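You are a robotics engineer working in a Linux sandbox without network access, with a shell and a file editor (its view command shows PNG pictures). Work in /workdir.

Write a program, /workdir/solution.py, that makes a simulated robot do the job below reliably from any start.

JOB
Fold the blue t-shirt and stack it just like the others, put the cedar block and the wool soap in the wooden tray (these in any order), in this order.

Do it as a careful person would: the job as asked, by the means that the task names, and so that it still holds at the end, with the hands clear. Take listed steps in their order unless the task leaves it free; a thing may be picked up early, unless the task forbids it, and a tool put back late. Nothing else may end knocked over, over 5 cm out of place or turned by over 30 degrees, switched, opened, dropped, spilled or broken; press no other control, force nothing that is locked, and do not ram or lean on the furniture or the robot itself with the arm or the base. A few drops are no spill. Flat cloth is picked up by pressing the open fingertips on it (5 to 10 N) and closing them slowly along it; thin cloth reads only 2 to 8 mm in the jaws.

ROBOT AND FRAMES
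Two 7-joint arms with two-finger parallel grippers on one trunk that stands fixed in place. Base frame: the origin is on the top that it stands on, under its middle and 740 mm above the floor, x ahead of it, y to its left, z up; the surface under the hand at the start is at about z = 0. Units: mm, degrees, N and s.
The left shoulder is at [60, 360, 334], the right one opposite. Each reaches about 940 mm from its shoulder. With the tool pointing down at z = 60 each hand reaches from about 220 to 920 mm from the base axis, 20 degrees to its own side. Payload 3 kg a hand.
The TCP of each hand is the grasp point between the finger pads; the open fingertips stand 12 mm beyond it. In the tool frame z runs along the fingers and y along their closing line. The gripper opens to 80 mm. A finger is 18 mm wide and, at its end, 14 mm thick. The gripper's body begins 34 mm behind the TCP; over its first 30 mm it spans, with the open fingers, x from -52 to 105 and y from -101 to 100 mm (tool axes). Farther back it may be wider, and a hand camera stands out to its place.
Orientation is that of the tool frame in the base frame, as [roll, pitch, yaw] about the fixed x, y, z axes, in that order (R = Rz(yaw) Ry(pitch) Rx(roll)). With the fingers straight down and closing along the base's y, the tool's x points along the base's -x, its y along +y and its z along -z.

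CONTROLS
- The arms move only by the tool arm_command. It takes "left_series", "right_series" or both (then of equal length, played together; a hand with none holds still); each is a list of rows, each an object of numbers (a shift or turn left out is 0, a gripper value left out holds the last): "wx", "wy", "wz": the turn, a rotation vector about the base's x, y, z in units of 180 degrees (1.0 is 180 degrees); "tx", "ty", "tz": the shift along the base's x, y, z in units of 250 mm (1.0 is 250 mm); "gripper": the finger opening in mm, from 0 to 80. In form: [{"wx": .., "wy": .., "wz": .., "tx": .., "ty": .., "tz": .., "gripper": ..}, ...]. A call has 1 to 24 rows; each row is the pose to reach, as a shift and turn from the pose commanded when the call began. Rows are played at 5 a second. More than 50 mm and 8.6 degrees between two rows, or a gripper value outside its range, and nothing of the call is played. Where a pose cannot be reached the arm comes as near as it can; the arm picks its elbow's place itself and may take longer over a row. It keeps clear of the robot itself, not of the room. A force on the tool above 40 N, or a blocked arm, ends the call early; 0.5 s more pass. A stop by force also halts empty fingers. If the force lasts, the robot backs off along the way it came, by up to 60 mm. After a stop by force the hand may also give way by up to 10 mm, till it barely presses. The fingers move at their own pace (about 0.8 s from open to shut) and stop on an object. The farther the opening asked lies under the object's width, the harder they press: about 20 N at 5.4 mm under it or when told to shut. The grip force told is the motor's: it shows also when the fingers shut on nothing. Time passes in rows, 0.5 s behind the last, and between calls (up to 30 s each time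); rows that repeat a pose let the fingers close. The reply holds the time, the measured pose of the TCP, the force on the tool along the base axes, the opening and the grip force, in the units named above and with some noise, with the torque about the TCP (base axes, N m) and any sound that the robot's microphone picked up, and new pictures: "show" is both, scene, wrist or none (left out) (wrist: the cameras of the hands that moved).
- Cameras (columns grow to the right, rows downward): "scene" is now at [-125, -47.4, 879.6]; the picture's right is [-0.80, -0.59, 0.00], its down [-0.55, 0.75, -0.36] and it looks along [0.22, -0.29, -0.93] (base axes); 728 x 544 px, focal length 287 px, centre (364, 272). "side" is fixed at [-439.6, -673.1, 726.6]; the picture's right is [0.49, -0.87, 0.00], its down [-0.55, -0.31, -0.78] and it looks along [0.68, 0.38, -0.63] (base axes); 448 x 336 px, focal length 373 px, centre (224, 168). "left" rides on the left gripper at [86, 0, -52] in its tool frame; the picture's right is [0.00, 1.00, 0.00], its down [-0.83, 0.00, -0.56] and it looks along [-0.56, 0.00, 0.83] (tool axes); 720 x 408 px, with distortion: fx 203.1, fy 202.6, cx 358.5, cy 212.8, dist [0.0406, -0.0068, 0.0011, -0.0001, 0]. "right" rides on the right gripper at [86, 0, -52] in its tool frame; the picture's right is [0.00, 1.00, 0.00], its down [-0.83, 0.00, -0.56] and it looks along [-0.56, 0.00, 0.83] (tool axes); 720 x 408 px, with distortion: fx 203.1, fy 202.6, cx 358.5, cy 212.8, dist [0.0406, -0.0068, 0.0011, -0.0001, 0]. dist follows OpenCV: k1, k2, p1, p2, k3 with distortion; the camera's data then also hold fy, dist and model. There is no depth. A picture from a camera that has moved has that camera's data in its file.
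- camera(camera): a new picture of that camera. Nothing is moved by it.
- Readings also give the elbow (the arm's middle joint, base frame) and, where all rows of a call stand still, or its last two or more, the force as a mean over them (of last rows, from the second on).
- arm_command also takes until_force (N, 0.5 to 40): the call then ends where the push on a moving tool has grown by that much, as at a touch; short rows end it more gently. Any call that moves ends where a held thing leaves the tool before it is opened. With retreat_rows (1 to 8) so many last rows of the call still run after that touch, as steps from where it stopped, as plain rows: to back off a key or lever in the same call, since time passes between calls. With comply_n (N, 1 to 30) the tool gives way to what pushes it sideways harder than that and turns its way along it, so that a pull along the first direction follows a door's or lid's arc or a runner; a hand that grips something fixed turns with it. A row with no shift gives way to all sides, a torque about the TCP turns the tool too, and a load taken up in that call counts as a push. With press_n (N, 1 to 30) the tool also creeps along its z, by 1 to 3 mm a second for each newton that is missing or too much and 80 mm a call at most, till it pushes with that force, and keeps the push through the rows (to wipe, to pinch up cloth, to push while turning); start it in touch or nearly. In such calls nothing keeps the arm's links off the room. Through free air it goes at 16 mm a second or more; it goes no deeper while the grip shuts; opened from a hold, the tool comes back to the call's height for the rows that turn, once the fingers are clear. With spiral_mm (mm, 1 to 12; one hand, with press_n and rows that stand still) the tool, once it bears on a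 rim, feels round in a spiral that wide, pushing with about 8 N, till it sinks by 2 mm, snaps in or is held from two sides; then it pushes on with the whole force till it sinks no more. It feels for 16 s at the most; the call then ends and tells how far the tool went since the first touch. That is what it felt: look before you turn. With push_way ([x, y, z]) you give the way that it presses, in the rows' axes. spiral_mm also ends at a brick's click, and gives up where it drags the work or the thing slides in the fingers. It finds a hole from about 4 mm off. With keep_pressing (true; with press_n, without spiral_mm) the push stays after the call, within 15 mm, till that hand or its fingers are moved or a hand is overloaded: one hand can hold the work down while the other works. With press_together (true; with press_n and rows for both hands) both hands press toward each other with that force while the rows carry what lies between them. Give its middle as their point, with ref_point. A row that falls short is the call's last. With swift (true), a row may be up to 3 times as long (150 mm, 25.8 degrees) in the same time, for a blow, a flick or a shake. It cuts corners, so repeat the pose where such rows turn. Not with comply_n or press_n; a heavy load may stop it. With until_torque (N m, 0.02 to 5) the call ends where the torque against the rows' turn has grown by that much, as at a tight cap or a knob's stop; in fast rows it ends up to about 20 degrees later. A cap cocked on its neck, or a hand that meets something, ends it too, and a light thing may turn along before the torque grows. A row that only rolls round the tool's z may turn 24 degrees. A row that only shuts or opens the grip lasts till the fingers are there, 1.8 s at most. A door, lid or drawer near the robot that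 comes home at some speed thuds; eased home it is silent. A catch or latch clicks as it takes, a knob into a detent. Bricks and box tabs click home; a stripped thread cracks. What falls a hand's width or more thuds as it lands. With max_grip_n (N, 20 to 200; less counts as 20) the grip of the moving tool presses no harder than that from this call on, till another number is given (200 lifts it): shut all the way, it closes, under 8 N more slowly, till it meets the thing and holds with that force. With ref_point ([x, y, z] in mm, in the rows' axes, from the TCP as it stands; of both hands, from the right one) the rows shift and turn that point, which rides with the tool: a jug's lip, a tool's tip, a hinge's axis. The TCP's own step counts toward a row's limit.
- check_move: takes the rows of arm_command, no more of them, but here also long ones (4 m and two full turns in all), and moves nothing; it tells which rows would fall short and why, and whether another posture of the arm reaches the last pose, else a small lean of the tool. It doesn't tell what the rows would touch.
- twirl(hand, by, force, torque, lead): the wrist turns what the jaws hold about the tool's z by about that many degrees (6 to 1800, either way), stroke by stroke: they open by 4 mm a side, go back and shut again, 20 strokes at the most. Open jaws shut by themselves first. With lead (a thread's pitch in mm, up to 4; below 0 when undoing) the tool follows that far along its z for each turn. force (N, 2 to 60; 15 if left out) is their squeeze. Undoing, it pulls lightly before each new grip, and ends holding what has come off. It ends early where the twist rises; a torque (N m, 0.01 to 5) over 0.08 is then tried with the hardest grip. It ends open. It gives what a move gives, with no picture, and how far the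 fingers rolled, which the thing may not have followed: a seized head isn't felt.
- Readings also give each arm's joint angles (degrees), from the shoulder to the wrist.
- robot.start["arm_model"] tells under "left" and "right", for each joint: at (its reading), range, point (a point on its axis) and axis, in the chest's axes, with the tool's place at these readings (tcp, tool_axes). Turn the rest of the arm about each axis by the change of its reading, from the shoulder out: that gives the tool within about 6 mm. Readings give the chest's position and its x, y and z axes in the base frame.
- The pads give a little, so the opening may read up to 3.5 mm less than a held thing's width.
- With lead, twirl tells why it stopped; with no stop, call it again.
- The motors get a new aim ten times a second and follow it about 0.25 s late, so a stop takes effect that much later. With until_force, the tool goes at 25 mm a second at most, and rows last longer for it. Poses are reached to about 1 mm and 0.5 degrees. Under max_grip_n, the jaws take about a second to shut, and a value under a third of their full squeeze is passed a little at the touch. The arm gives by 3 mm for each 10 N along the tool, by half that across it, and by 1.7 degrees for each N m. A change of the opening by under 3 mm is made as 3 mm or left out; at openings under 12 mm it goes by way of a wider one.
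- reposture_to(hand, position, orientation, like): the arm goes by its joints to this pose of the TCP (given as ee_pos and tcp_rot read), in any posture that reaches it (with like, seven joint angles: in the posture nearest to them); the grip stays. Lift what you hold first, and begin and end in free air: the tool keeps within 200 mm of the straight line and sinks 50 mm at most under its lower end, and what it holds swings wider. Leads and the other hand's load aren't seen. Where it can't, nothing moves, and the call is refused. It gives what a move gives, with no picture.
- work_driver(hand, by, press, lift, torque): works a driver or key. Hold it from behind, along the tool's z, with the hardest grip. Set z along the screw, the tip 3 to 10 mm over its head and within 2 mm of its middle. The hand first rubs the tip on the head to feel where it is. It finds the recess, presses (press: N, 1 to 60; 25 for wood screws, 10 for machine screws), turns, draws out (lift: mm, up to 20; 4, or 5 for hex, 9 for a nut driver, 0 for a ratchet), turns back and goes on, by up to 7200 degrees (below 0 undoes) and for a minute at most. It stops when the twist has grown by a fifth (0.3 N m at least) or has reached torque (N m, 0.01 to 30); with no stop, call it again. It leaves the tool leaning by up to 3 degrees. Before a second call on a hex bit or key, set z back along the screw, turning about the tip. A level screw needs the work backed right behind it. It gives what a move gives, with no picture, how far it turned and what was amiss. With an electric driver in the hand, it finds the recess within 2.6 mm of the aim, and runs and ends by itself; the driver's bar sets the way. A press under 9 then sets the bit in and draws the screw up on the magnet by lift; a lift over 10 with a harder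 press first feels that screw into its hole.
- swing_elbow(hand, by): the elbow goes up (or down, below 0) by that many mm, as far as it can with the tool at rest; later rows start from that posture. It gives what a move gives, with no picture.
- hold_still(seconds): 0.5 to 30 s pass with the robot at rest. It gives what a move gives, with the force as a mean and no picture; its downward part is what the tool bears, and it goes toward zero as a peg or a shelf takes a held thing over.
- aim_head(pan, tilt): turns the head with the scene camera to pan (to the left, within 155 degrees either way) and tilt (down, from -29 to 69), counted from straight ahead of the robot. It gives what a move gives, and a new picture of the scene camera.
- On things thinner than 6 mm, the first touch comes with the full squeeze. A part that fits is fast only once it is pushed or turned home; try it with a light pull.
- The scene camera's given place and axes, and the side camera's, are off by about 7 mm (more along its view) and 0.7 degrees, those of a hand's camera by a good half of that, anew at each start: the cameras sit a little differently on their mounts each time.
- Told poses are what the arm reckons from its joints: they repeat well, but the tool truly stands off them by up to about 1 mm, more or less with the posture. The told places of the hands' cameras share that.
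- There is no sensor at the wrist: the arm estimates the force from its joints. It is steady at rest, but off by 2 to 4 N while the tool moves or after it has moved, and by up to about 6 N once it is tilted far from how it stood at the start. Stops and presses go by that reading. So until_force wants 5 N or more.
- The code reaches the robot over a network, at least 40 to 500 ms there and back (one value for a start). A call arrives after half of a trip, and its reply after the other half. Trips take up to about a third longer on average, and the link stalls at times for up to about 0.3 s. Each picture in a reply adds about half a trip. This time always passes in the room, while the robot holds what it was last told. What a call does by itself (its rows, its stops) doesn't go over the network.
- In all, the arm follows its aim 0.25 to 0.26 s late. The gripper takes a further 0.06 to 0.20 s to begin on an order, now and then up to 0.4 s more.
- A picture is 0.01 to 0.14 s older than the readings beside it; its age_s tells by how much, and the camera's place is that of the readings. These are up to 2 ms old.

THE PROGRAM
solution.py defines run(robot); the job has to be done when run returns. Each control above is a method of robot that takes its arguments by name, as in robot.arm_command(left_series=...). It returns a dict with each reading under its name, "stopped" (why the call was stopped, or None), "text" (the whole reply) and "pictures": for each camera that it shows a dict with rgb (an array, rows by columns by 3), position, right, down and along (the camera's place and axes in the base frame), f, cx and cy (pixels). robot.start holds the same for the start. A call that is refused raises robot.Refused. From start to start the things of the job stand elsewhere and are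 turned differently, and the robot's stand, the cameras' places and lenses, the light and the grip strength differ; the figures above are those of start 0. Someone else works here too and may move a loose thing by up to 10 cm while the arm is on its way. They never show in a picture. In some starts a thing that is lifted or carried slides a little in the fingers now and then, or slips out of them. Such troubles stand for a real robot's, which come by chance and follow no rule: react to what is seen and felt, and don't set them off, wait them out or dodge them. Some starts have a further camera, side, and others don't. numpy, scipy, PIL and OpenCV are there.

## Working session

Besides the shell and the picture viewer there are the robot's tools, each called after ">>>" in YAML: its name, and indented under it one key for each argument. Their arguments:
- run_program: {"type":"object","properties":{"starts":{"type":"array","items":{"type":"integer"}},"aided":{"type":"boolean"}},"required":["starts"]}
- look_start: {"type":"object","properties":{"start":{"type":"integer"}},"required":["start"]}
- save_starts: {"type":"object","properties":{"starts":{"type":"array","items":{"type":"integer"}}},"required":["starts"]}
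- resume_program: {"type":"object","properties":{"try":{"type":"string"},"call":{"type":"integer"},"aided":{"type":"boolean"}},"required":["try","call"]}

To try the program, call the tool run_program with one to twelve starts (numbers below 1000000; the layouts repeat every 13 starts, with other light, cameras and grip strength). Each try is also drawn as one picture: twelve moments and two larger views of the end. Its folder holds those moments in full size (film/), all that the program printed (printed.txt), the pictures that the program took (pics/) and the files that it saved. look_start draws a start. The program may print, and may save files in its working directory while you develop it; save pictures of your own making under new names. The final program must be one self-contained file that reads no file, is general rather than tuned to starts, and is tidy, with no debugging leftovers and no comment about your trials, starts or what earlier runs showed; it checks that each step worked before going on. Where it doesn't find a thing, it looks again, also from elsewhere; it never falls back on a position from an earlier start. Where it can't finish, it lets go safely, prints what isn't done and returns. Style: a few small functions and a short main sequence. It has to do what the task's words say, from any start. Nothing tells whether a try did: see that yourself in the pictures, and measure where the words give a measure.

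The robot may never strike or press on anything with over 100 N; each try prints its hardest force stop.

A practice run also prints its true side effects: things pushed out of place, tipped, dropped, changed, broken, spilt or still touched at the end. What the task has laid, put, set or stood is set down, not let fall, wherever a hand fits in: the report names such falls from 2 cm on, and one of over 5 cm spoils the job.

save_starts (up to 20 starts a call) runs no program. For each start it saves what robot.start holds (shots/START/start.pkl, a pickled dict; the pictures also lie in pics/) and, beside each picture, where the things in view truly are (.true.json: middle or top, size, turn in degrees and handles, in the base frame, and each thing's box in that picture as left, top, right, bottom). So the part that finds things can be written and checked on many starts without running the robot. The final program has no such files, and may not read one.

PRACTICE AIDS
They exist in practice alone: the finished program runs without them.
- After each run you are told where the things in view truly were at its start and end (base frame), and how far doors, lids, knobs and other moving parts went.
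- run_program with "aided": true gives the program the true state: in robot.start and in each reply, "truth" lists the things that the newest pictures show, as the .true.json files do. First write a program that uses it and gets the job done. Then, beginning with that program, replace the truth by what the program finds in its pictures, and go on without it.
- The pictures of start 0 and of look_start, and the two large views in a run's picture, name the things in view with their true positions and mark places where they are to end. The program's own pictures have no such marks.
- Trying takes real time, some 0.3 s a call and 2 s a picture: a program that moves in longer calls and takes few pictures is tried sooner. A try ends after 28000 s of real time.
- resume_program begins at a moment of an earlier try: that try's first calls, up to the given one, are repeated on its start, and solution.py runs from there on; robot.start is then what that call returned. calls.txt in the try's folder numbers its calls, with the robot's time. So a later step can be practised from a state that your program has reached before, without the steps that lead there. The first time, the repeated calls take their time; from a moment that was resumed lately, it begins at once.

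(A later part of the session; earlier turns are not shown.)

>>> run_program:
  starts: [102,103,104,105,106,107,108,109,110,111]

```text
start 102: the program ran to its end; ended at 1793 s after 746 calls; force stops 0; side effects: none; picture: runs/040_start102/film.png
truly, at the start (base frame, mm): blue tie-dyed t-shirt middle [172.0, -134.0, 32.0], its own corners (two of the hem, then the upper outer ends) [[251.0, -129.0, 1.0], [179.0, -139.0, 1.0], [123.0, -36.0, 1.0], [227.0, -211.0, 1.0]], the middle of its top edge [88.0, -112.0, 5.0], 21% lying open; cedar block middle [296.0, -445.0, 10.0], turned -100.0 degrees; market tray top [120.0, -632.0, 6.0], turned -88.0 degrees; wool soap middle [378.0, -445.0, 10.0], turned -94.0 degrees; folded teal t-shirt middle [115.0, -596.0, 37.0], turned -87.0 degrees; folded purple t-shirt middle [125.0, -593.0, 16.0], turned -88.0 degrees; wooden tray middle [120.0, -632.0, 11.0], turned -88.0 degrees
truly, at the end (base frame, mm): blue tie-dyed t-shirt middle [110.0, -593.0, 60.0], its own corners (two of the hem, then the upper outer ends) [[202.0, -557.0, 51.0], [197.0, -638.0, 55.0], [76.0, -608.0, 57.0], [104.0, -589.0, 67.0]], the middle of its top edge [226.0, -602.0, 51.0], 29% lying open; cedar block middle [80.0, -726.0, 16.0], turned 180.0 degrees; market tray top [123.0, -631.0, 6.0], turned -90.0 degrees; wool soap middle [174.0, -724.0, 16.0], turned 180.0 degrees; folded teal t-shirt middle [120.0, -595.0, 37.0], turned -90.0 degrees; folded purple t-shirt middle [127.0, -594.0, 16.0], turned -91.0 degrees

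start 103: the program ran to its end; ended at 612 s after 293 calls; force stops 0; side effects: none; picture: runs/040_start103/film.png
truly, at the start (base frame, mm): blue tie-dyed t-shirt middle [172.0, -134.0, 32.0], its own corners (two of the hem, then the upper outer ends) [[251.0, -129.0, 1.0], [179.0, -139.0, 1.0], [123.0, -36.0, 1.0], [227.0, -211.0, 1.0]], the middle of its top edge [88.0, -112.0, 5.0], 21% lying open; cedar block middle [301.0, -441.0, 10.0], turned -60.0 degrees; market tray top [128.0, -665.0, 6.0], turned -89.0 degrees; wool soap middle [382.0, -444.0, 10.0], turned -102.0 degrees
truly, at the end (base frame, mm): blue tie-dyed t-shirt middle [119.0, -591.0, 59.0], its own corners (two of the hem, then the upper outer ends) [[216.0, -572.0, 55.0], [206.0, -639.0, 66.0], [114.0, -569.0, 60.0], [143.0, -625.0, 58.0]], the middle of its top edge [230.0, -598.0, 52.0], 28% lying open; cedar block middle [87.0, -732.0, 16.0], turned 180.0 degrees; market tray top [130.0, -628.0, 6.0], turned -90.0 degrees; wool soap middle [178.0, -731.0, 16.0], turned -179.0 degrees; folded teal t-shirt middle [127.0, -592.0, 37.0], turned -90.0 degrees; folded purple t-shirt middle [135.0, -591.0, 16.0], turned -91.0 degrees; wooden tray middle [130.0, -628.0, 11.0], turned -90.0 degrees

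start 104: the program ran to its end; ended at 664 s after 299 calls; force stops 0; side effects: none; picture: runs/040_start104/film.png
truly, at the start (base frame, mm): blue tie-dyed t-shirt middle [172.0, -134.0, 32.0], its own corners (two of the hem, then the upper outer ends) [[251.0, -129.0, 1.0], [179.0, -139.0, 1.0], [123.0, -36.0, 1.0], [227.0, -211.0, 1.0]], the middle of its top edge [88.0, -112.0, 5.0], 21% lying open; cedar block middle [314.0, -477.0, 10.0], turned -116.0 degrees; wool soap middle [376.0, -483.0, 10.0], turned -79.0 degrees; folded teal t-shirt middle [108.0, -586.0, 37.0], turned -85.0 degrees; folded purple t-shirt middle [117.0, -581.0, 16.0], turned -87.0 degrees
truly, at the end (base frame, mm): blue tie-dyed t-shirt middle [123.0, -585.0, 60.0], its own corners (two of the hem, then the upper outer ends) [[178.0, -564.0, 60.0], [161.0, -613.0, 55.0], [148.0, -544.0, 53.0], [123.0, -598.0, 56.0]], the middle of its top edge [223.0, -591.0, 35.0], 27% lying open; cedar block middle [71.0, -732.0, 16.0], turned -180.0 degrees; market tray top [116.0, -634.0, 6.0], turned -90.0 degrees; wool soap middle [162.0, -732.0, 16.0], turned -180.0 degrees; folded teal t-shirt middle [102.0, -589.0, 37.0], turned -95.0 degrees; folded purple t-shirt middle [115.0, -596.0, 16.0], turned -92.0 degrees
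truly, parts that move: brown mailer front wall turns from 90 (shut) to 0 (open) degrees: 0 at the start, 0 to 0 on the way, 0 at the end

start 105: the program ran to its end; ended at 710 s after 329 calls; force stops 0; side effects: none; picture: runs/040_start105/film.png
truly, at the start (base frame, mm): blue tie-dyed t-shirt middle [172.0, -134.0, 32.0], its own corners (two of the hem, then the upper outer ends) [[251.0, -129.0, 1.0], [179.0, -139.0, 1.0], [123.0, -36.0, 1.0], [227.0, -211.0, 1.0]], the middle of its top edge [88.0, -112.0, 5.0], 21% lying open; cedar block middle [299.0, -473.0, 10.0], turned -111.0 degrees; market tray top [120.0, -618.0, 6.0], turned -90.0 degrees; wool soap middle [399.0, -484.0, 10.0], turned -97.0 degrees; folded teal t-shirt middle [116.0, -582.0, 37.0], turned -89.0 degrees; folded purple t-shirt middle [124.0, -580.0, 16.0], turned -90.0 degrees; wooden tray middle [120.0, -618.0, 11.0], turned -90.0 degrees
truly, at the end (base frame, mm): blue tie-dyed t-shirt middle [105.0, -591.0, 59.0], its own corners (two of the hem, then the upper outer ends) [[186.0, -556.0, 58.0], [163.0, -642.0, 53.0], [124.0, -618.0, 53.0], [126.0, -632.0, 63.0]], the middle of its top edge [222.0, -586.0, 49.0], 29% lying open; cedar block middle [70.0, -731.0, 16.0], turned 179.0 degrees; market tray top [117.0, -627.0, 6.0], turned -90.0 degrees; wool soap middle [153.0, -732.0, 16.0], turned 179.0 degrees; folded teal t-shirt middle [114.0, -591.0, 37.0], turned -90.0 degrees; folded purple t-shirt middle [121.0, -590.0, 16.0], turned -91.0 degrees

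start 106: the program ran to its end; ended at 666 s after 281 calls; force stops 0; side effects: none; picture: runs/040_start106/film.png
truly, at the start (base frame, mm): blue tie-dyed t-shirt middle [172.0, -134.0, 32.0], its own corners (two of the hem, then the upper outer ends) [[251.0, -129.0, 1.0], [179.0, -139.0, 1.0], [123.0, -36.0, 1.0], [227.0, -211.0, 1.0]], the middle of its top edge [88.0, -112.0, 5.0], 21% lying open; cedar block middle [311.0, -460.0, 10.0], turned -95.0 degrees; wool soap middle [369.0, -469.0, 10.0], turned -97.0 degrees; folded teal t-shirt middle [114.0, -611.0, 37.0], turned -95.0 degrees; folded purple t-shirt middle [122.0, -614.0, 16.0], turned -96.0 degrees; wooden tray middle [115.0, -647.0, 11.0], turned -95.0 degrees
truly, at the end (base frame, mm): blue tie-dyed t-shirt middle [101.0, -588.0, 60.0], its own corners (two of the hem, then the upper outer ends) [[163.0, -568.0, 57.0], [163.0, -622.0, 56.0], [86.0, -604.0, 52.0], [124.0, -620.0, 66.0]], the middle of its top edge [217.0, -588.0, 49.0], 29% lying open; cedar block middle [67.0, -727.0, 16.0], turned 180.0 degrees; market tray top [113.0, -625.0, 6.0], turned -91.0 degrees; wool soap middle [157.0, -728.0, 16.0], turned -178.0 degrees; folded teal t-shirt middle [104.0, -589.0, 37.0], turned -90.0 degrees

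start 107: the program ran to its end; ended at 688 s after 305 calls; force stops 0; side effects: none; picture: runs/040_start107/film.png
truly, at the start (base frame, mm): blue tie-dyed t-shirt middle [172.0, -134.0, 32.0], its own corners (two of the hem, then the upper outer ends) [[251.0, -129.0, 1.0], [179.0, -139.0, 1.0], [123.0, -36.0, 1.0], [227.0, -211.0, 1.0]], the middle of its top edge [88.0, -112.0, 5.0], 21% lying open; cedar block middle [285.0, -465.0, 10.0], turned -95.0 degrees; market tray top [107.0, -652.0, 6.0], turned -90.0 degrees; wool soap middle [362.0, -466.0, 10.0], turned -104.0 degrees
truly, at the end (base frame, mm): blue tie-dyed t-shirt middle [100.0, -585.0, 59.0], its own corners (two of the hem, then the upper outer ends) [[198.0, -567.0, 60.0], [195.0, -611.0, 61.0], [106.0, -566.0, 53.0], [108.0, -612.0, 57.0]], the middle of its top edge [213.0, -589.0, 58.0], 29% lying open; cedar block middle [66.0, -732.0, 16.0], turned 180.0 degrees; market tray top [109.0, -626.0, 6.0], turned -90.0 degrees; wool soap middle [162.0, -732.0, 16.0], turned 180.0 degrees; folded teal t-shirt middle [106.0, -590.0, 37.0], turned -90.0 degrees; folded purple t-shirt middle [113.0, -589.0, 16.0], turned -91.0 degrees

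start 108: the program ran to its end; ended at 1654 s after 708 calls; force stops 0; side effects: none; picture: runs/040_start108/film.png
truly, at the start (base frame, mm): blue tie-dyed t-shirt middle [172.0, -134.0, 32.0], its own corners (two of the hem, then the upper outer ends) [[251.0, -130.0, 1.0], [179.0, -139.0, 1.0], [123.0, -36.0, 1.0], [227.0, -211.0, 1.0]], the middle of its top edge [88.0, -112.0, 5.0], 21% lying open; cedar block middle [284.0, -443.0, 10.0], turned -92.0 degrees; market tray top [103.0, -666.0, 6.0], turned -91.0 degrees; wool soap middle [370.0, -482.0, 10.0], turned -69.0 degrees; folded teal t-shirt middle [99.0, -631.0, 37.0], turned -90.0 degrees; folded purple t-shirt middle [107.0, -630.0, 16.0], turned -91.0 degrees; wooden tray middle [103.0, -666.0, 11.0], turned -91.0 degrees
truly, at the end (base frame, mm): blue tie-dyed t-shirt middle [93.0, -594.0, 61.0], its own corners (two of the hem, then the upper outer ends) [[151.0, -566.0, 52.0], [135.0, -620.0, 60.0], [98.0, -580.0, 52.0], [119.0, -635.0, 64.0]], the middle of its top edge [206.0, -598.0, 49.0], 28% lying open; cedar block middle [59.0, -736.0, 16.0], turned -180.0 degrees; market tray top [105.0, -633.0, 6.0], turned -90.0 degrees; wool soap middle [150.0, -735.0, 16.0], turned -180.0 degrees; folded teal t-shirt middle [93.0, -596.0, 37.0], turned -90.0 degrees; folded purple t-shirt middle [106.0, -596.0, 16.0], turned -91.0 degrees

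start 109: the program ran to its end; ended at 596 s after 281 calls; force stops 0; side effects: none; picture: runs/040_start109/film.png
truly, at the start (base frame, mm): blue tie-dyed t-shirt middle [172.0, -134.0, 32.0], its own corners (two of the hem, then the upper outer ends) [[251.0, -129.0, 1.0], [179.0, -139.0, 1.0], [123.0, -36.0, 1.0], [227.0, -211.0, 1.0]], the middle of its top edge [88.0, -112.0, 5.0], 21% lying open; cedar block middle [296.0, -481.0, 10.0], turned -96.0 degrees; market tray top [106.0, -631.0, 6.0], turned -89.0 degrees; wool soap middle [400.0, -459.0, 10.0], turned -89.0 degrees; folded teal t-shirt middle [102.0, -595.0, 37.0], turned -89.0 degrees; folded purple t-shirt middle [110.0, -593.0, 16.0], turned -90.0 degrees
truly, at the end (base frame, mm): blue tie-dyed t-shirt middle [87.0, -589.0, 59.0], its own corners (two of the hem, then the upper outer ends) [[179.0, -560.0, 57.0], [166.0, -644.0, 59.0], [110.0, -564.0, 60.0], [96.0, -621.0, 56.0]], the middle of its top edge [202.0, -599.0, 49.0], 28% lying open; cedar block middle [109.0, -729.0, 16.0], turned 179.0 degrees; market tray top [99.0, -626.0, 6.0], turned -91.0 degrees; wool soap middle [18.0, -726.0, 16.0], turned -180.0 degrees; folded teal t-shirt middle [96.0, -591.0, 37.0], turned -90.0 degrees; folded purple t-shirt middle [103.0, -590.0, 16.0], turned -91.0 degrees

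start 110: the program ran to its end; ended at 647 s after 281 calls; force stops 0; side effects: none; picture: runs/040_start110/film.png
truly, at the start (base frame, mm): blue tie-dyed t-shirt middle [172.0, -134.0, 32.0], its own corners (two of the hem, then the upper outer ends) [[251.0, -129.0, 1.0], [179.0, -139.0, 1.0], [123.0, -36.0, 1.0], [227.0, -211.0, 1.0]], the middle of its top edge [88.0, -112.0, 5.0], 21% lying open; cedar block middle [302.0, -465.0, 10.0], turned -86.0 degrees; market tray top [117.0, -648.0, 6.0], turned -90.0 degrees; wool soap middle [366.0, -440.0, 10.0], turned -105.0 degrees; folded teal t-shirt middle [113.0, -612.0, 37.0], turned -89.0 degrees; folded purple t-shirt middle [121.0, -611.0, 16.0], turned -90.0 degrees; wooden tray middle [117.0, -648.0, 11.0], turned -90.0 degrees
truly, at the end (base frame, mm): blue tie-dyed t-shirt middle [104.0, -588.0, 59.0], its own corners (two of the hem, then the upper outer ends) [[172.0, -561.0, 62.0], [187.0, -643.0, 56.0], [128.0, -545.0, 57.0], [133.0, -627.0, 65.0]], the middle of its top edge [226.0, -578.0, 48.0], 30% lying open; cedar block middle [68.0, -734.0, 16.0], turned 180.0 degrees; market tray top [116.0, -629.0, 6.0], turned -90.0 degrees; wool soap middle [155.0, -733.0, 16.0], turned 180.0 degrees; folded teal t-shirt middle [111.0, -593.0, 37.0], turned -90.0 degrees; folded purple t-shirt middle [119.0, -592.0, 16.0], turned -91.0 degrees

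start 111: the program ran to its end; ended at 593 s after 282 calls; force stops 0; side effects: none; picture: runs/040_start111/film.png
truly, at the start (base frame, mm): blue tie-dyed t-shirt middle [172.0, -134.0, 32.0], its own corners (two of the hem, then the upper outer ends) [[251.0, -129.0, 1.0], [179.0, -139.0, 1.0], [123.0, -36.0, 1.0], [227.0, -211.0, 1.0]], the middle of its top edge [88.0, -112.0, 5.0], 21% lying open; cedar block middle [311.0, -452.0, 10.0], turned -83.0 degrees; wool soap middle [376.0, -474.0, 10.0], turned -95.0 degrees; folded teal t-shirt middle [114.0, -611.0, 37.0], turned -88.0 degrees; folded purple t-shirt middle [124.0, -608.0, 16.0], turned -89.0 degrees; wooden tray middle [119.0, -647.0, 11.0], turned -88.0 degrees
truly, at the end (base frame, mm): blue tie-dyed t-shirt middle [110.0, -597.0, 59.0], its own corners (two of the hem, then the upper outer ends) [[187.0, -568.0, 67.0], [196.0, -630.0, 54.0], [110.0, -591.0, 52.0], [129.0, -621.0, 59.0]], the middle of its top edge [224.0, -599.0, 49.0], 29% lying open; cedar block middle [72.0, -738.0, 16.0], turned 180.0 degrees; market tray top [118.0, -634.0, 6.0], turned -90.0 degrees; wool soap middle [162.0, -738.0, 16.0], turned 180.0 degrees; folded teal t-shirt middle [114.0, -599.0, 37.0], turned -90.0 degrees; folded purple t-shirt middle [122.0, -597.0, 16.0], turned -91.0 degrees
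```

```bash
cd /workdir; ls runs | tail -12; ls runs/040_start104 runs/040_start104/pics | head -80; wc -l solution.py; diff solution.py runs/040_start104/solution.py && echo same
```

```text
038_start99
039_start98
040_start102
040_start103
040_start104
040_start105
040_start106
040_start107
040_start108
040_start109
040_start110
040_start111
runs/040_start104:
calls.txt
film
film.png
pics
printed.txt
solution.py

runs/040_start104/pics:
000_left.json
000_left.png
000_right.json
000_right.png
000_scene.json
000_scene.png
000_side.json
000_side.png
005_left.json
005_left.png
009_left.json
009_left.png
024_left.json
024_left.png
039_left.json
039_left.png
057_left.json
057_left.png
076_left.json
076_left.png
094_left.json
094_left.png
111_left.json
111_left.png
131_left.json
131_left.png
150_left.json
150_left.png
166_left.json
166_left.png
170_right.json
170_right.png
172_right.json
172_right.png
185_right.json
185_right.png
187_right.json
187_right.png
199_right.json
199_right.png
204_left.json
204_left.png
207_right.json
207_right.png
222_right.json
222_right.png
225_left.json
225_left.png
228_left.json
228_left.png
244_right.json
244_right.png
247_left.json
247_left.png
250_right.json
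250_right.png
266_right.json
266_right.png
270_right.json
270_right.png
272_right.json
272_right.png
277_right.json
277_right.png
279_right.json
279_right.png
291_right.json
291_right.png
293_right.json
293_right.png
297_right.json
988 solution.py
same
```

```bash
cd /workdir; cat solution.py | sed -n 1,520p
```

```text
"""Folds the blue t-shirt, stacks it on the pile, then puts the block and the soap in the tray."""
import contextlib
import math

import cv2
import numpy as np
from scipy.spatial.transform import Rotation

HANDS = ("left", "right")
SIDE = {"left": 1, "right": -1}
TABLE = (-50, 740, -830, 560)       # x and y limits of the table top
BASES = {"left": (60, 360), "right": (60, -360)}
X_MAX = 643                         # farthest TCP at which the gripper's body clears the back wall
PINCH_Z = 14                        # TCP height at which the fingertips press on flat cloth


class Trouble(Exception):
    """A step did not work."""


# ---------------------------------------------------------------- geometry

def length(vector):
    return np.linalg.norm(vector, axis=-1)


def unit(vector):
    return np.asarray(vector, float) / max(length(vector), 1e-9)


def heading(vector):
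    return math.degrees(math.atan2(vector[1], vector[0]))


def toward(degrees):
    return np.array([math.cos(math.radians(degrees)), math.sin(math.radians(degrees))])


def across(vector):
    return np.array([-vector[1], vector[0]])


def nearest_turn(yaw, wanted, period=180):
    return wanted + (yaw - wanted + period / 2) % period - period / 2


def down(yaw=0.0, lean=0.0, roll=0.0):
    """Fingers down, closing across `yaw`; they lean toward `yaw`, and roll to its left."""
    return Rotation.from_euler("ZXY", [yaw, roll, 180 - lean], degrees=True)


def reaches(hand, spots):
    far = length(np.asarray(spots) - BASES[hand])
    x, y = np.moveaxis(spots, -1, 0)
    return (far > 275) & (far < 790) & (x > 140) & (x < X_MAX + 25) & (np.abs(y) < 650)


class Frame:
    """A place and a direction on the table."""

    def __init__(self, centre, yaw):
        self.centre, self.yaw = np.asarray(centre, float), yaw
        self.axes = np.array([toward(yaw), toward(yaw + 90)])

    def world(self, points):
        return self.centre + np.asarray(points, float) @ self.axes

    def local(self, points):
        return (points - self.centre) @ self.axes.T


# ---------------------------------------------------------------- arms

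def roomy(hand, place):
    """The place, shifted ahead where the arm would have to fold up too tightly."""
    x, y, z = place
    return [max(x, BASES[hand][0] + math.sqrt(max(320 ** 2 - (y - BASES[hand][1]) ** 2, 0))), y, z]


def posture(hand, place, turn):
    """Rough joint angles for a pose, with the elbow up and swung away from the other arm."""
    offset, side = np.subtract(place[:2], BASES[hand]), SIDE[hand]
    bearing, yaw = heading(offset), heading(turn.apply([-1, 0, 0]))
    swing = np.interp(side * place[1], (120, 300), (28, 0))
    shoulder = np.interp(length(offset), (280, 760), (-22, 52)) - (place[2] - 135) / 9
    elbow = np.interp(length(offset), (280, 520, 760), (172, 134, 69))
    return [float(angle) for angle in (-side * bearing - swing, shoulder, swing, elbow, -swing * shoulder / 45,
                                       180 - shoulder - elbow, side * (yaw - bearing))]


class Arms:
    """Moves the hands through poses given in the base frame."""

    def __init__(self, robot):
        self.robot = robot
        self.reading = robot.start
        self.aim = {hand: self.pose(hand) for hand in HANDS}

    def call(self, control, **arguments):
        try:
            return getattr(self.robot, control)(**arguments)
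        except self.robot.Refused as refusal:
            raise Trouble(str(refusal))

    def pose(self, hand):
        turn = Rotation.from_euler("xyz", self.reading[hand + "_tcp_rot"], degrees=True)
        return np.array(self.reading[hand + "_ee_pos"], float), turn

    def at(self, hand):
        return self.aim[hand][0].copy()

    def width(self, hand):
        return self.reading[hand + "_grip_width"]

    def row(self, hand, place, turn, grip):
        shift = (np.asarray(place, float) - self.aim[hand][0]) / 250
        spin = (turn * self.aim[hand][1].inv()).as_rotvec() / math.pi
        row = dict(zip(("tx", "ty", "tz", "wx", "wy", "wz"), map(float, [*shift, *spin])))
        return row if grip is None else dict(row, gripper=float(grip))

    def play(self, paths, **options):
        """Plays equally long lists of (place, turn, grip); tells whether they ran to their end."""
        for first in range(0, len(next(iter(paths.values()))), 24):
            parts = {hand: path[first:first + 24] for hand, path in paths.items()}
            series = {hand + "_series": [self.row(hand, *pose) for pose in part]
                      for hand, part in parts.items()}
            self.reading = self.call("arm_command", **series, **options)
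            arrived = not self.reading["stopped"]
            for hand, part in parts.items():
                place, turn = self.pose(hand)
                arrived &= bool(length(place - part[-1][0]) < 10 and (turn * part[-1][1].inv()).magnitude() < 0.08)
            for hand, part in parts.items():
                self.aim[hand] = (np.array(part[-1][0], float), part[-1][1]) if arrived else self.pose(hand)
            if not arrived:
                return False
        return True

    def move(self, ways, step=45, **options):
        """Goes straight from waypoint to waypoint; each is (place[, turn[, grip]])."""
        paths = {hand: [] for hand in ways}
        now = {hand: self.aim[hand] for hand in ways}
        for goals in zip(*ways.values()):
            legs = {}
            for hand, goal in zip(ways, goals):
                place, turn, grip = (*goal, None, None)[:3]
                turn = now[hand][1] if turn is None else turn
                legs[hand] = (np.asarray(place, float) - now[hand][0],
                              (turn * now[hand][1].inv()).as_rotvec(), grip)
            count = max(max(length(shift) / step, length(spin) / 0.14) for shift, spin, _ in legs.values())
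            count = max(1, math.ceil(count))
            for hand, (shift, spin, grip) in legs.items():
                place, turn = now[hand]
                paths[hand] += [(place + shift * part, Rotation.from_rotvec(spin * part) * turn, grip)
                                for part in np.arange(1, count + 1) / count]
                now[hand] = paths[hand][-1][:2]
        return self.play(paths, **options)

    def go(self, ways, step=45, **options):
        if not self.move(ways, step, **options):
            raise Trouble("a move was cut short: %s" % (self.reading["stopped"] or "out of reach"))

    def grip(self, hands, opening):
        self.move({hand: [(self.at(hand), None, opening)] for hand in hands})

    def travel(self, hand, place, turn):
        """Goes by the joints to a pose in free air."""
        self.reading = self.call("reposture_to", hand=hand, position=[float(value) for value in place],
                                 orientation=turn.as_euler("xyz", degrees=True).tolist(),
                                 like=posture(hand, place, turn))
        self.aim[hand] = self.pose(hand)

    def park(self, *hands):
        """Raises and opens the hands, and brings each to its own side."""
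        rises = {}
        for hand in hands:
            x, y, z = roomy(hand, self.at(hand))
            if z < 150 or self.width(hand) < 75:
                rises[hand] = [([x, y, z + 10],), ([x, y, max(z + 10, 160)], None, 80)]
        if rises:
            self.move(rises)
        for hand in hands:
            home = np.array([430, 480 * SIDE[hand], 300])
            if self.at(hand)[1] * SIDE[hand] > 560 or abs(self.reading[hand + "_joint angles"][2]) > 85:
                self.move({hand: [(home,)]})
            elif length(self.at(hand) - home) < 5:
                continue
            self.travel(hand, home, down())

    def clear(self):
        """Lowers whatever the hands hold, lets it go and parks them."""
        ways = {hand: [([*self.at(hand)[:2], 60],)] for hand in HANDS
                if 0.6 < self.width(hand) < 12 and self.at(hand)[2] > 70}
        if ways:
            self.move(ways, step=30)
        self.move({hand: [(self.at(hand), None, min(self.width(hand) + 20, 80))] for hand in HANDS})
        self.park(*HANDS)

    def look(self, hand, place, lean):
        """A picture from the hand's camera, which looks straight down at a lean of -34."""
        self.travel(hand, place, down(0, lean))
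        return self.call("camera", camera=hand)["pictures"][hand]


# ---------------------------------------------------------------- seeing

def project(picture, points):
    offset = points - picture["position"]
    depth = np.maximum(offset @ picture["along"], 1e-3)
    x, y = offset @ picture["right"] / depth, offset @ picture["down"] / depth
    k1, k2, p1, p2, k3 = picture.get("dist", [0] * 5)
    r2 = np.minimum(x * x + y * y, 6)
    scale = 1 + k1 * r2 + k2 * r2 ** 2 + k3 * r2 ** 3
    u = x * scale + 2 * p1 * x * y + p2 * (r2 + 2 * x * x)
    v = y * scale + p1 * (r2 + 2 * y * y) + 2 * p2 * x * y
    return u * picture["f"] + picture["cx"], v * picture.get("fy", picture["f"]) + picture["cy"]


def disc(radius):
    return cv2.getStructuringElement(cv2.MORPH_ELLIPSE, (2 * int(radius) + 1,) * 2)


def around(centre, reach):
    (x_low, y_low), (x_high, y_high) = np.subtract(centre, reach), np.add(centre, reach)
    return x_low, x_high, y_low, y_high


def sample(picture, area, z, cell):
    """The points of a grid on the level plane at height z, and the picture's colours there."""
    x, y = np.meshgrid(np.arange(area[0], area[1], cell), np.arange(area[2], area[3], cell), indexing="ij")
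    u, v = project(picture, np.dstack([x, y, np.full_like(x, z)]))
    smooth = cv2.GaussianBlur(picture["rgb"].astype(np.float32), (0, 0), 0.7)
    return np.dstack([x, y]), cv2.remap(smooth, u.astype(np.float32), v.astype(np.float32), cv2.INTER_LINEAR)


def wood_colour(picture, area):
    """The colour of what has the prevailing tint in this area of the table."""
    rgb = sample(picture, area, 0, 6.0)[1].reshape(-1, 3)
    rgb = rgb[rgb.min(axis=1) > 12]
    if len(rgb) < 50:
        raise Trouble("the table is not in sight")
    tint = np.log(rgb[:, :2] / rgb[:, 2:])
    return np.median(rgb[np.argsort(length(tint - np.median(tint, axis=0)))[:len(rgb) // 2]], axis=0)


class View:
    """A picture laid onto the level plane at height z, its colours relative to those of the wood."""

    def __init__(self, picture, z, area=TABLE, cell=2.0, wood=TABLE):
        self.cell, self.origin = cell, np.array([area[0], area[2]], float)
        self.xy, rgb = sample(picture, area, z, cell)
        self.red, self.green, self.blue = np.moveaxis(rgb / wood_colour(picture, wood) + 0.02, 2, 0)

    def pixels(self, points):
        return np.round((np.asarray(points) - self.origin) / self.cell)[..., ::-1].astype(np.int32)

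    def cells(self, points):
        return tuple(np.clip(self.pixels(points)[:, ::-1], 0, np.subtract(self.red.shape, 1)).T)

    def draw(self, *outlines):
        mask = np.zeros(self.red.shape, np.uint8)
        for outline in outlines:
            cv2.fillPoly(mask, [self.pixels(outline)], 1)
        return mask > 0

    def patch(self, mask, least):
        """The outline of the largest patch in the mask, or None if that is under `least` mm2."""
        contours, _ = cv2.findContours(mask.astype(np.uint8), cv2.RETR_EXTERNAL, cv2.CHAIN_APPROX_NONE)
        largest = max(contours, key=cv2.contourArea, default=None)
        if largest is None or cv2.contourArea(largest) * self.cell ** 2 < least:
            return None
        return largest[:, 0, ::-1] * self.cell + self.origin

    def match(self, weight, size, depth, margin, yaws):
        """The rectangle in which `weight`, to `depth` from its edge, most exceeds that in a margin round it."""
        reach = math.ceil((length(size) / 2 + margin) / self.cell)
        grid = np.dstack(np.mgrid[-reach:reach + 1, -reach:reach + 1]) * self.cell
        centres = self.xy[reach:-reach, reach:-reach].reshape(-1, 2)
        found = []
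        for yaw in yaws:
            beyond = (np.abs(Frame((0, 0), yaw).local(grid)) - np.array(size) / 2).max(axis=2)
            inner, outer = (np.clip(np.minimum(beyond - low, high - beyond) / self.cell + 0.5, 0, 1)
                            for low, high in ((-depth, 0), (0, margin)))
            kernel = inner / inner.sum() - outer / outer.sum()
            response = cv2.matchTemplate(weight.astype(np.float32), kernel.astype(np.float32), cv2.TM_CCORR)
            found.append((response.max(), Frame(centres[response.argmax()], yaw)))
        return max(found, key=lambda pair: pair[0])

    def is_blue(self):
        return (self.blue > 1.6 * self.green) & (self.blue > 2 * self.red) & (self.green > 0.95 * self.red)

    def is_cloth(self):
        return self.blue > 1.6 * self.red

    def is_white(self):
        return (self.blue > 1.27 * self.red) & (self.green > 0.75) & (self.green < 1.6 * self.red)

    def is_cedar(self):
        return np.clip((0.87 - self.green / self.red) / 0.14, 0, 1) * (self.blue < 0.92 * self.red) * (self.red > 0.2)

    def is_soap(self):
        """Bluer than the wood, and no part of anything dark or broad."""
        pale = (self.blue > 1.12 * self.red) & (self.blue > 1.07 * self.green) & (self.blue > 0.7)
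        pale = self.closed(pale & ~self.broad(self.red < 0.62, 9), 3)
        return pale & ~self.broad(pale, 28)

    def broad(self, mask, radius):
        """The parts of the mask into which a disc of this radius fits, and a margin round them."""
        core = cv2.erode(mask.astype(np.uint8), disc(radius / self.cell))
        return cv2.dilate(core, disc(1.3 * radius / self.cell)) > 0

    def closed(self, mask, radius):
        return cv2.morphologyEx(mask.astype(np.uint8), cv2.MORPH_CLOSE, disc(radius / self.cell)) > 0

    def dark_lines(self):
        """How much darker than its surroundings the wood is."""
        wood = 1 - cv2.dilate(self.is_cloth().astype(np.float32), disc(4 / self.cell))
        shade, blur = np.log(self.red), lambda image: cv2.GaussianBlur(image, (0, 0), 8 / self.cell)
        return np.clip(blur(shade * wood) / (blur(wood) + 1e-6) - shade, -0.1, 0.1) * wood

    def with_print(self, cloth):
        """The cloth together with the white print on it."""
        cloth = self.broad(cloth, self.cell)
        return cloth | self.closed(cloth, 16) & (self.blue > 1.27 * self.red)


class Shirt:
    """A shirt as seen from above."""

    def __init__(self, view, outline):
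        self.view, self.outline = view, outline
        self.mask = view.draw(outline)
        self.points = view.xy[self.mask]
        self.centre = self.points.mean(axis=0)
        inner = cv2.erode(self.mask.astype(np.uint8), disc(6 / view.cell)) > 0
        self.printed = view.xy[inner & view.is_white()]
        self.print_area = len(self.printed) * view.cell ** 2

    def core(self):
        """A spot near the middle that lies well within the cloth."""
        depth = cv2.distanceTransform(self.mask.astype(np.uint8), cv2.DIST_L2, 3)[self.mask] * self.view.cell
        return self.points[np.argmax(10 * np.minimum(depth, 35) - length(self.points - self.centre))]

    def farthest_from(self, point):
        return self.outline[np.argmax(length(self.outline - point))]

    def inside(self, tip, radius=42):
        """A spot to pinch, a little way in from a tip of the outline."""
        return self.points[length(self.points - tip) < radius].mean(axis=0)


def see_shirt(arms, first=(510, 0, 420), z=5):
    """Finds the blue shirt with the left hand's camera."""
    arms.park("right", "left")
    for place in (first, (330, 0, 450), (450, 250, 450), (450, -200, 450)):
        view = View(arms.look("left", place, -22), z)
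        outline = view.patch(view.with_print(view.is_blue()), 8000)
        if outline is not None:
            arms.park("left")
            return Shirt(view, outline)
    raise Trouble("the blue shirt is not in sight")


# ---------------------------------------------------------------- holding cloth

def holding(arms, hands):
    return all(arms.width(hand) > 0.6 for hand in hands)


def abreast(middle, span, z, yaw=0, roll=0):
    """Poses of both hands side by side across `yaw`, their cameras outward."""
    return {hand: ([*Frame(middle, yaw).world((0, SIDE[hand] * span / 2)), z],
                   down(yaw - 90 * SIDE[hand], 0, roll * SIDE[hand])) for hand in HANDS}


def together(*stages):
    return {hand: [stage[hand] for stage in stages] for hand in HANDS}


def pinch(arms, spots, opening=46, heights=(PINCH_Z,)):
    """Presses the open fingertips on the cloth and shuts them; spots: hand -> (xy, turn)."""
    arms.go({hand: [([*xy, heights[0] + 110], turn, opening), ([*xy, heights[0] + 35],)]
             for hand, (xy, turn) in spots.items()})
    for z in heights:
        arms.move({hand: [([*xy, z], None, opening)] * 2 for hand, (xy, _) in spots.items()}, step=14)
        arms.grip(spots, 0)
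        if holding(arms, spots):
            return
        arms.move({hand: [(arms.at(hand) + [0, 0, 10], None, opening)] * 4 for hand in spots})
    raise Trouble("the fingers shut on nothing")


def scoop(arms, spots, z=PINCH_Z - 0.5, opening=42):
    """One finger pins the cloth, the other sweeps its edge in; spots: hand -> (xy, turn, outward)."""
    def pose(hand, gap, rise=0):
        xy, turn, outward = spots[hand]
        x, y = xy + outward * ((gap + 3) / 2 - deeper)
        return [min(x, X_MAX), y, z - deeper / 6 + rise], turn, gap

    for deeper in (0, 7, 14):
        for hand in () if deeper else spots:
            place, turn, _ = pose(hand, opening, 120)
            arms.travel(hand, roomy(hand, place), turn)
        arms.go({hand: [pose(hand, opening + deeper, 35)] * 2 for hand in spots})
        arms.go({hand: [pose(hand, opening + deeper)] * 2 for hand in spots}, step=14)
        arms.play({hand: [pose(hand, gap) for gap in np.linspace(opening + deeper, 0, 7)[1:]] for hand in spots})
        spots = {hand: spot for hand, spot in spots.items() if not holding(arms, [hand])}
        if not spots:
            return
    raise Trouble("the fingers missed the cloth's edge")


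def let_go(arms, ways, sweep=30, opening=18):
    """Opens a little and draws each hand off along its way, which lays the pinched edge flat."""
    steps = ((3, 0, 10), (8, 0, opening - 4), (sweep, 0, opening - 4), (sweep, 34, opening - 4))
    arms.move({hand: [(np.minimum(arms.at(hand) + [*(way * far), up], [X_MAX, np.inf, np.inf]), None,
                       min(arms.width(hand) + gap, 80)) for far, up, gap in steps]
               for hand, way in ways.items()}, step=20)


def check_hold(arms, hands=HANDS):
    if not holding(arms, hands):
        raise Trouble("the shirt slipped out")


# ---------------------------------------------------------------- opening the shirt out

# Half of a t-shirt's outline as (across, up from the hem): hem, armpit, sleeve, shoulder, collar.
HALF_SHIRT = np.array([(0, 0), (160, 0), (160, 262), (196, 258), (238, 340), (140, 398), (48, 445), (0, 432)], float)
SHIRT = np.vstack([HALF_SHIRT, HALF_SHIRT[-2:0:-1] * (-1, 1)])


def trail(arms, hand, side):
    """Hangs the shirt from the hand and draws it out across the table; gives where the held spot ends."""
    x, y, z = arms.at(hand)
    arms.go({hand: [([max(x, 260), y, max(z, 260)],), ([420, -110 * side, 560], down())]})
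    low = 12 + 4 * min(arms.width(hand), 12)
    arms.go({hand: [([420, -110 * side, 480],), ([420, 240 * side, 60 + low],), ([420, 280 * side, low],)]})
    check_hold(arms, [hand])
    let_go(arms, {hand: np.array([0, side])})
    return [np.array([420, 300 * side])]


def drag_out(arms, hand, spot, yaw, side, **how):
    pinch(arms, {hand: (spot, down(nearest_turn(yaw, -30 * SIDE[hand])))}, **how)
    return trail(arms, hand, side)


def spread(arms, spots, widest, drop):
    """Lifts the shirt by two spots, pulls it taut and lays it down away from the robot; gives where they end."""
    right, left = sorted(spots, key=lambda spot: spot[1])
    middle, span, yaw = (left + right) / 2, length(left - right), heading(left - right) - 90
    pinch(arms, {hand: (place[:2], turn) for hand, (place, turn) in abreast(middle, span, 0, yaw).items()})
    top, span = drop + 50, min(span - 15, widest - 40)
    arms.move(together(abreast(middle, span, 120, yaw), abreast((400, 0), span, top)))
    if holding(arms, HANDS) and not arms.move(together(abreast((400, 0), widest, top)), until_force=6):
        widest = length(arms.at("left") - arms.at("right")) - 14
    for hand, other in (HANDS, HANDS[::-1]):
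        if holding(arms, [hand]) and not holding(arms, [other]):
            arms.park(other)
            return trail(arms, hand, SIDE[hand])
    start = (625 - drop, 0)
    arms.go(together(abreast((400, 0), widest, top), abreast(start, widest, top), abreast(start, widest, top)))
    check_hold(arms)
    arms.go(together(abreast(start, widest, drop), abreast((555, 0), widest, 65), abreast((600, 0), widest, 20)),
            step=35)
    let_go(arms, dict.fromkeys(HANDS, np.array([1, 0])))
    return [np.array([620, side * widest / 2]) for side in (1, -1)]


def fold_fit(shirt, held):
    """Finds by which two points a t-shirt that lies like this was held, and where its outline then is."""
    middle, span = np.mean(held, axis=0), length(held[0] - held[1])
    ring = np.vstack([SHIRT, SHIRT[:1]])
    along = np.r_[0, np.cumsum(length(np.diff(ring, axis=0)))]
    stops = np.union1d(along[:-1], np.arange(0, along[-1], 35))
    holds = np.c_[np.interp(stops, along, ring[:, 0]), np.interp(stops, along, ring[:, 1])]
    behind = shirt.view.xy[..., 0] < middle[0] + 10
    best = (0, None, None)
    for a in holds[holds[:, 0] >= 0]:
        for b in holds[np.abs(length(holds - a) - span - 20) < 65]:
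            for sign in (1, -1):
                flat = (SHIRT - (a + b) / 2) @ np.c_[across(unit(b - a)), unit(b - a) * sign]
                mask = shirt.view.draw(middle + flat, middle + flat * (-1, 1)) & behind
                score = (mask & shirt.mask).sum() / (mask | shirt.mask).sum()
                if score > best[0]:
                    best = (score, middle + np.c_[-np.abs(flat[:, 0]), flat[:, 1]], np.array([a, b]))
    return best


def spot_near(shirt, guess, outward):
    """A spot to pinch at the tip of the outline that lies near `guess` and points outward."""
    offset = shirt.outline - guess
    return shirt.inside(shirt.outline[np.argmax(offset @ unit(outward) - length(offset) ** 2 / 160)])


def free_tip(shirt, held):
    """A tip of the outline that is pointed, within reach and far from where the shirt was held."""
    tips = shirt.outline[::2]
    bulk = np.array([(length(shirt.points[::4] - tip) < 60).sum() for tip in tips]) * 4 * shirt.view.cell ** 2
    near = reaches("left", tips) | reaches("right", tips)
    return tips[np.argmax(length(tips[:, None] - held).min(axis=1) - bulk / 40 + 1000 * near)]


def can_spread(spots):
    right, left = sorted(spots, key=lambda spot: spot[1])
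    return length(left - right) > 240 and left[1] - right[1] > 120 and reaches("left", left) and reaches("right", right)


def pull_further(arms, shirt, held):
    """One pull toward the shirt lying flat: by a diagonal, by the sleeves, then by the hem."""
    score, outline, holds = fold_fit(shirt, held) if len(held) == 2 else (0, None, None)
    if score > 0.7:
        sleeves = [spot_near(shirt, outline[tip], outline[tip] - outline[pit]) for tip, pit in ((4, 2), (10, 12))]
        hem = [spot_near(shirt, outline[tip], unit(outline[tip] - outline[0]) + unit(outline[tip] - outline[pit]))
               for tip, pit in ((1, 2), (13, 12))]
        by_sleeves, by_hem = holds[:, 1].min() > 200, holds[:, 1].max() < 90
        if (by_sleeves or by_hem) and by_sleeves != (shirt.print_area > 3000):
            return drag_out(arms, "left", max(sleeves, key=lambda spot: spot[1]), 0, -1)
        if (by_sleeves or by_hem) and can_spread(hem):
            return spread(arms, hem, length(hem[0] - hem[1]) + 28, 435)
```

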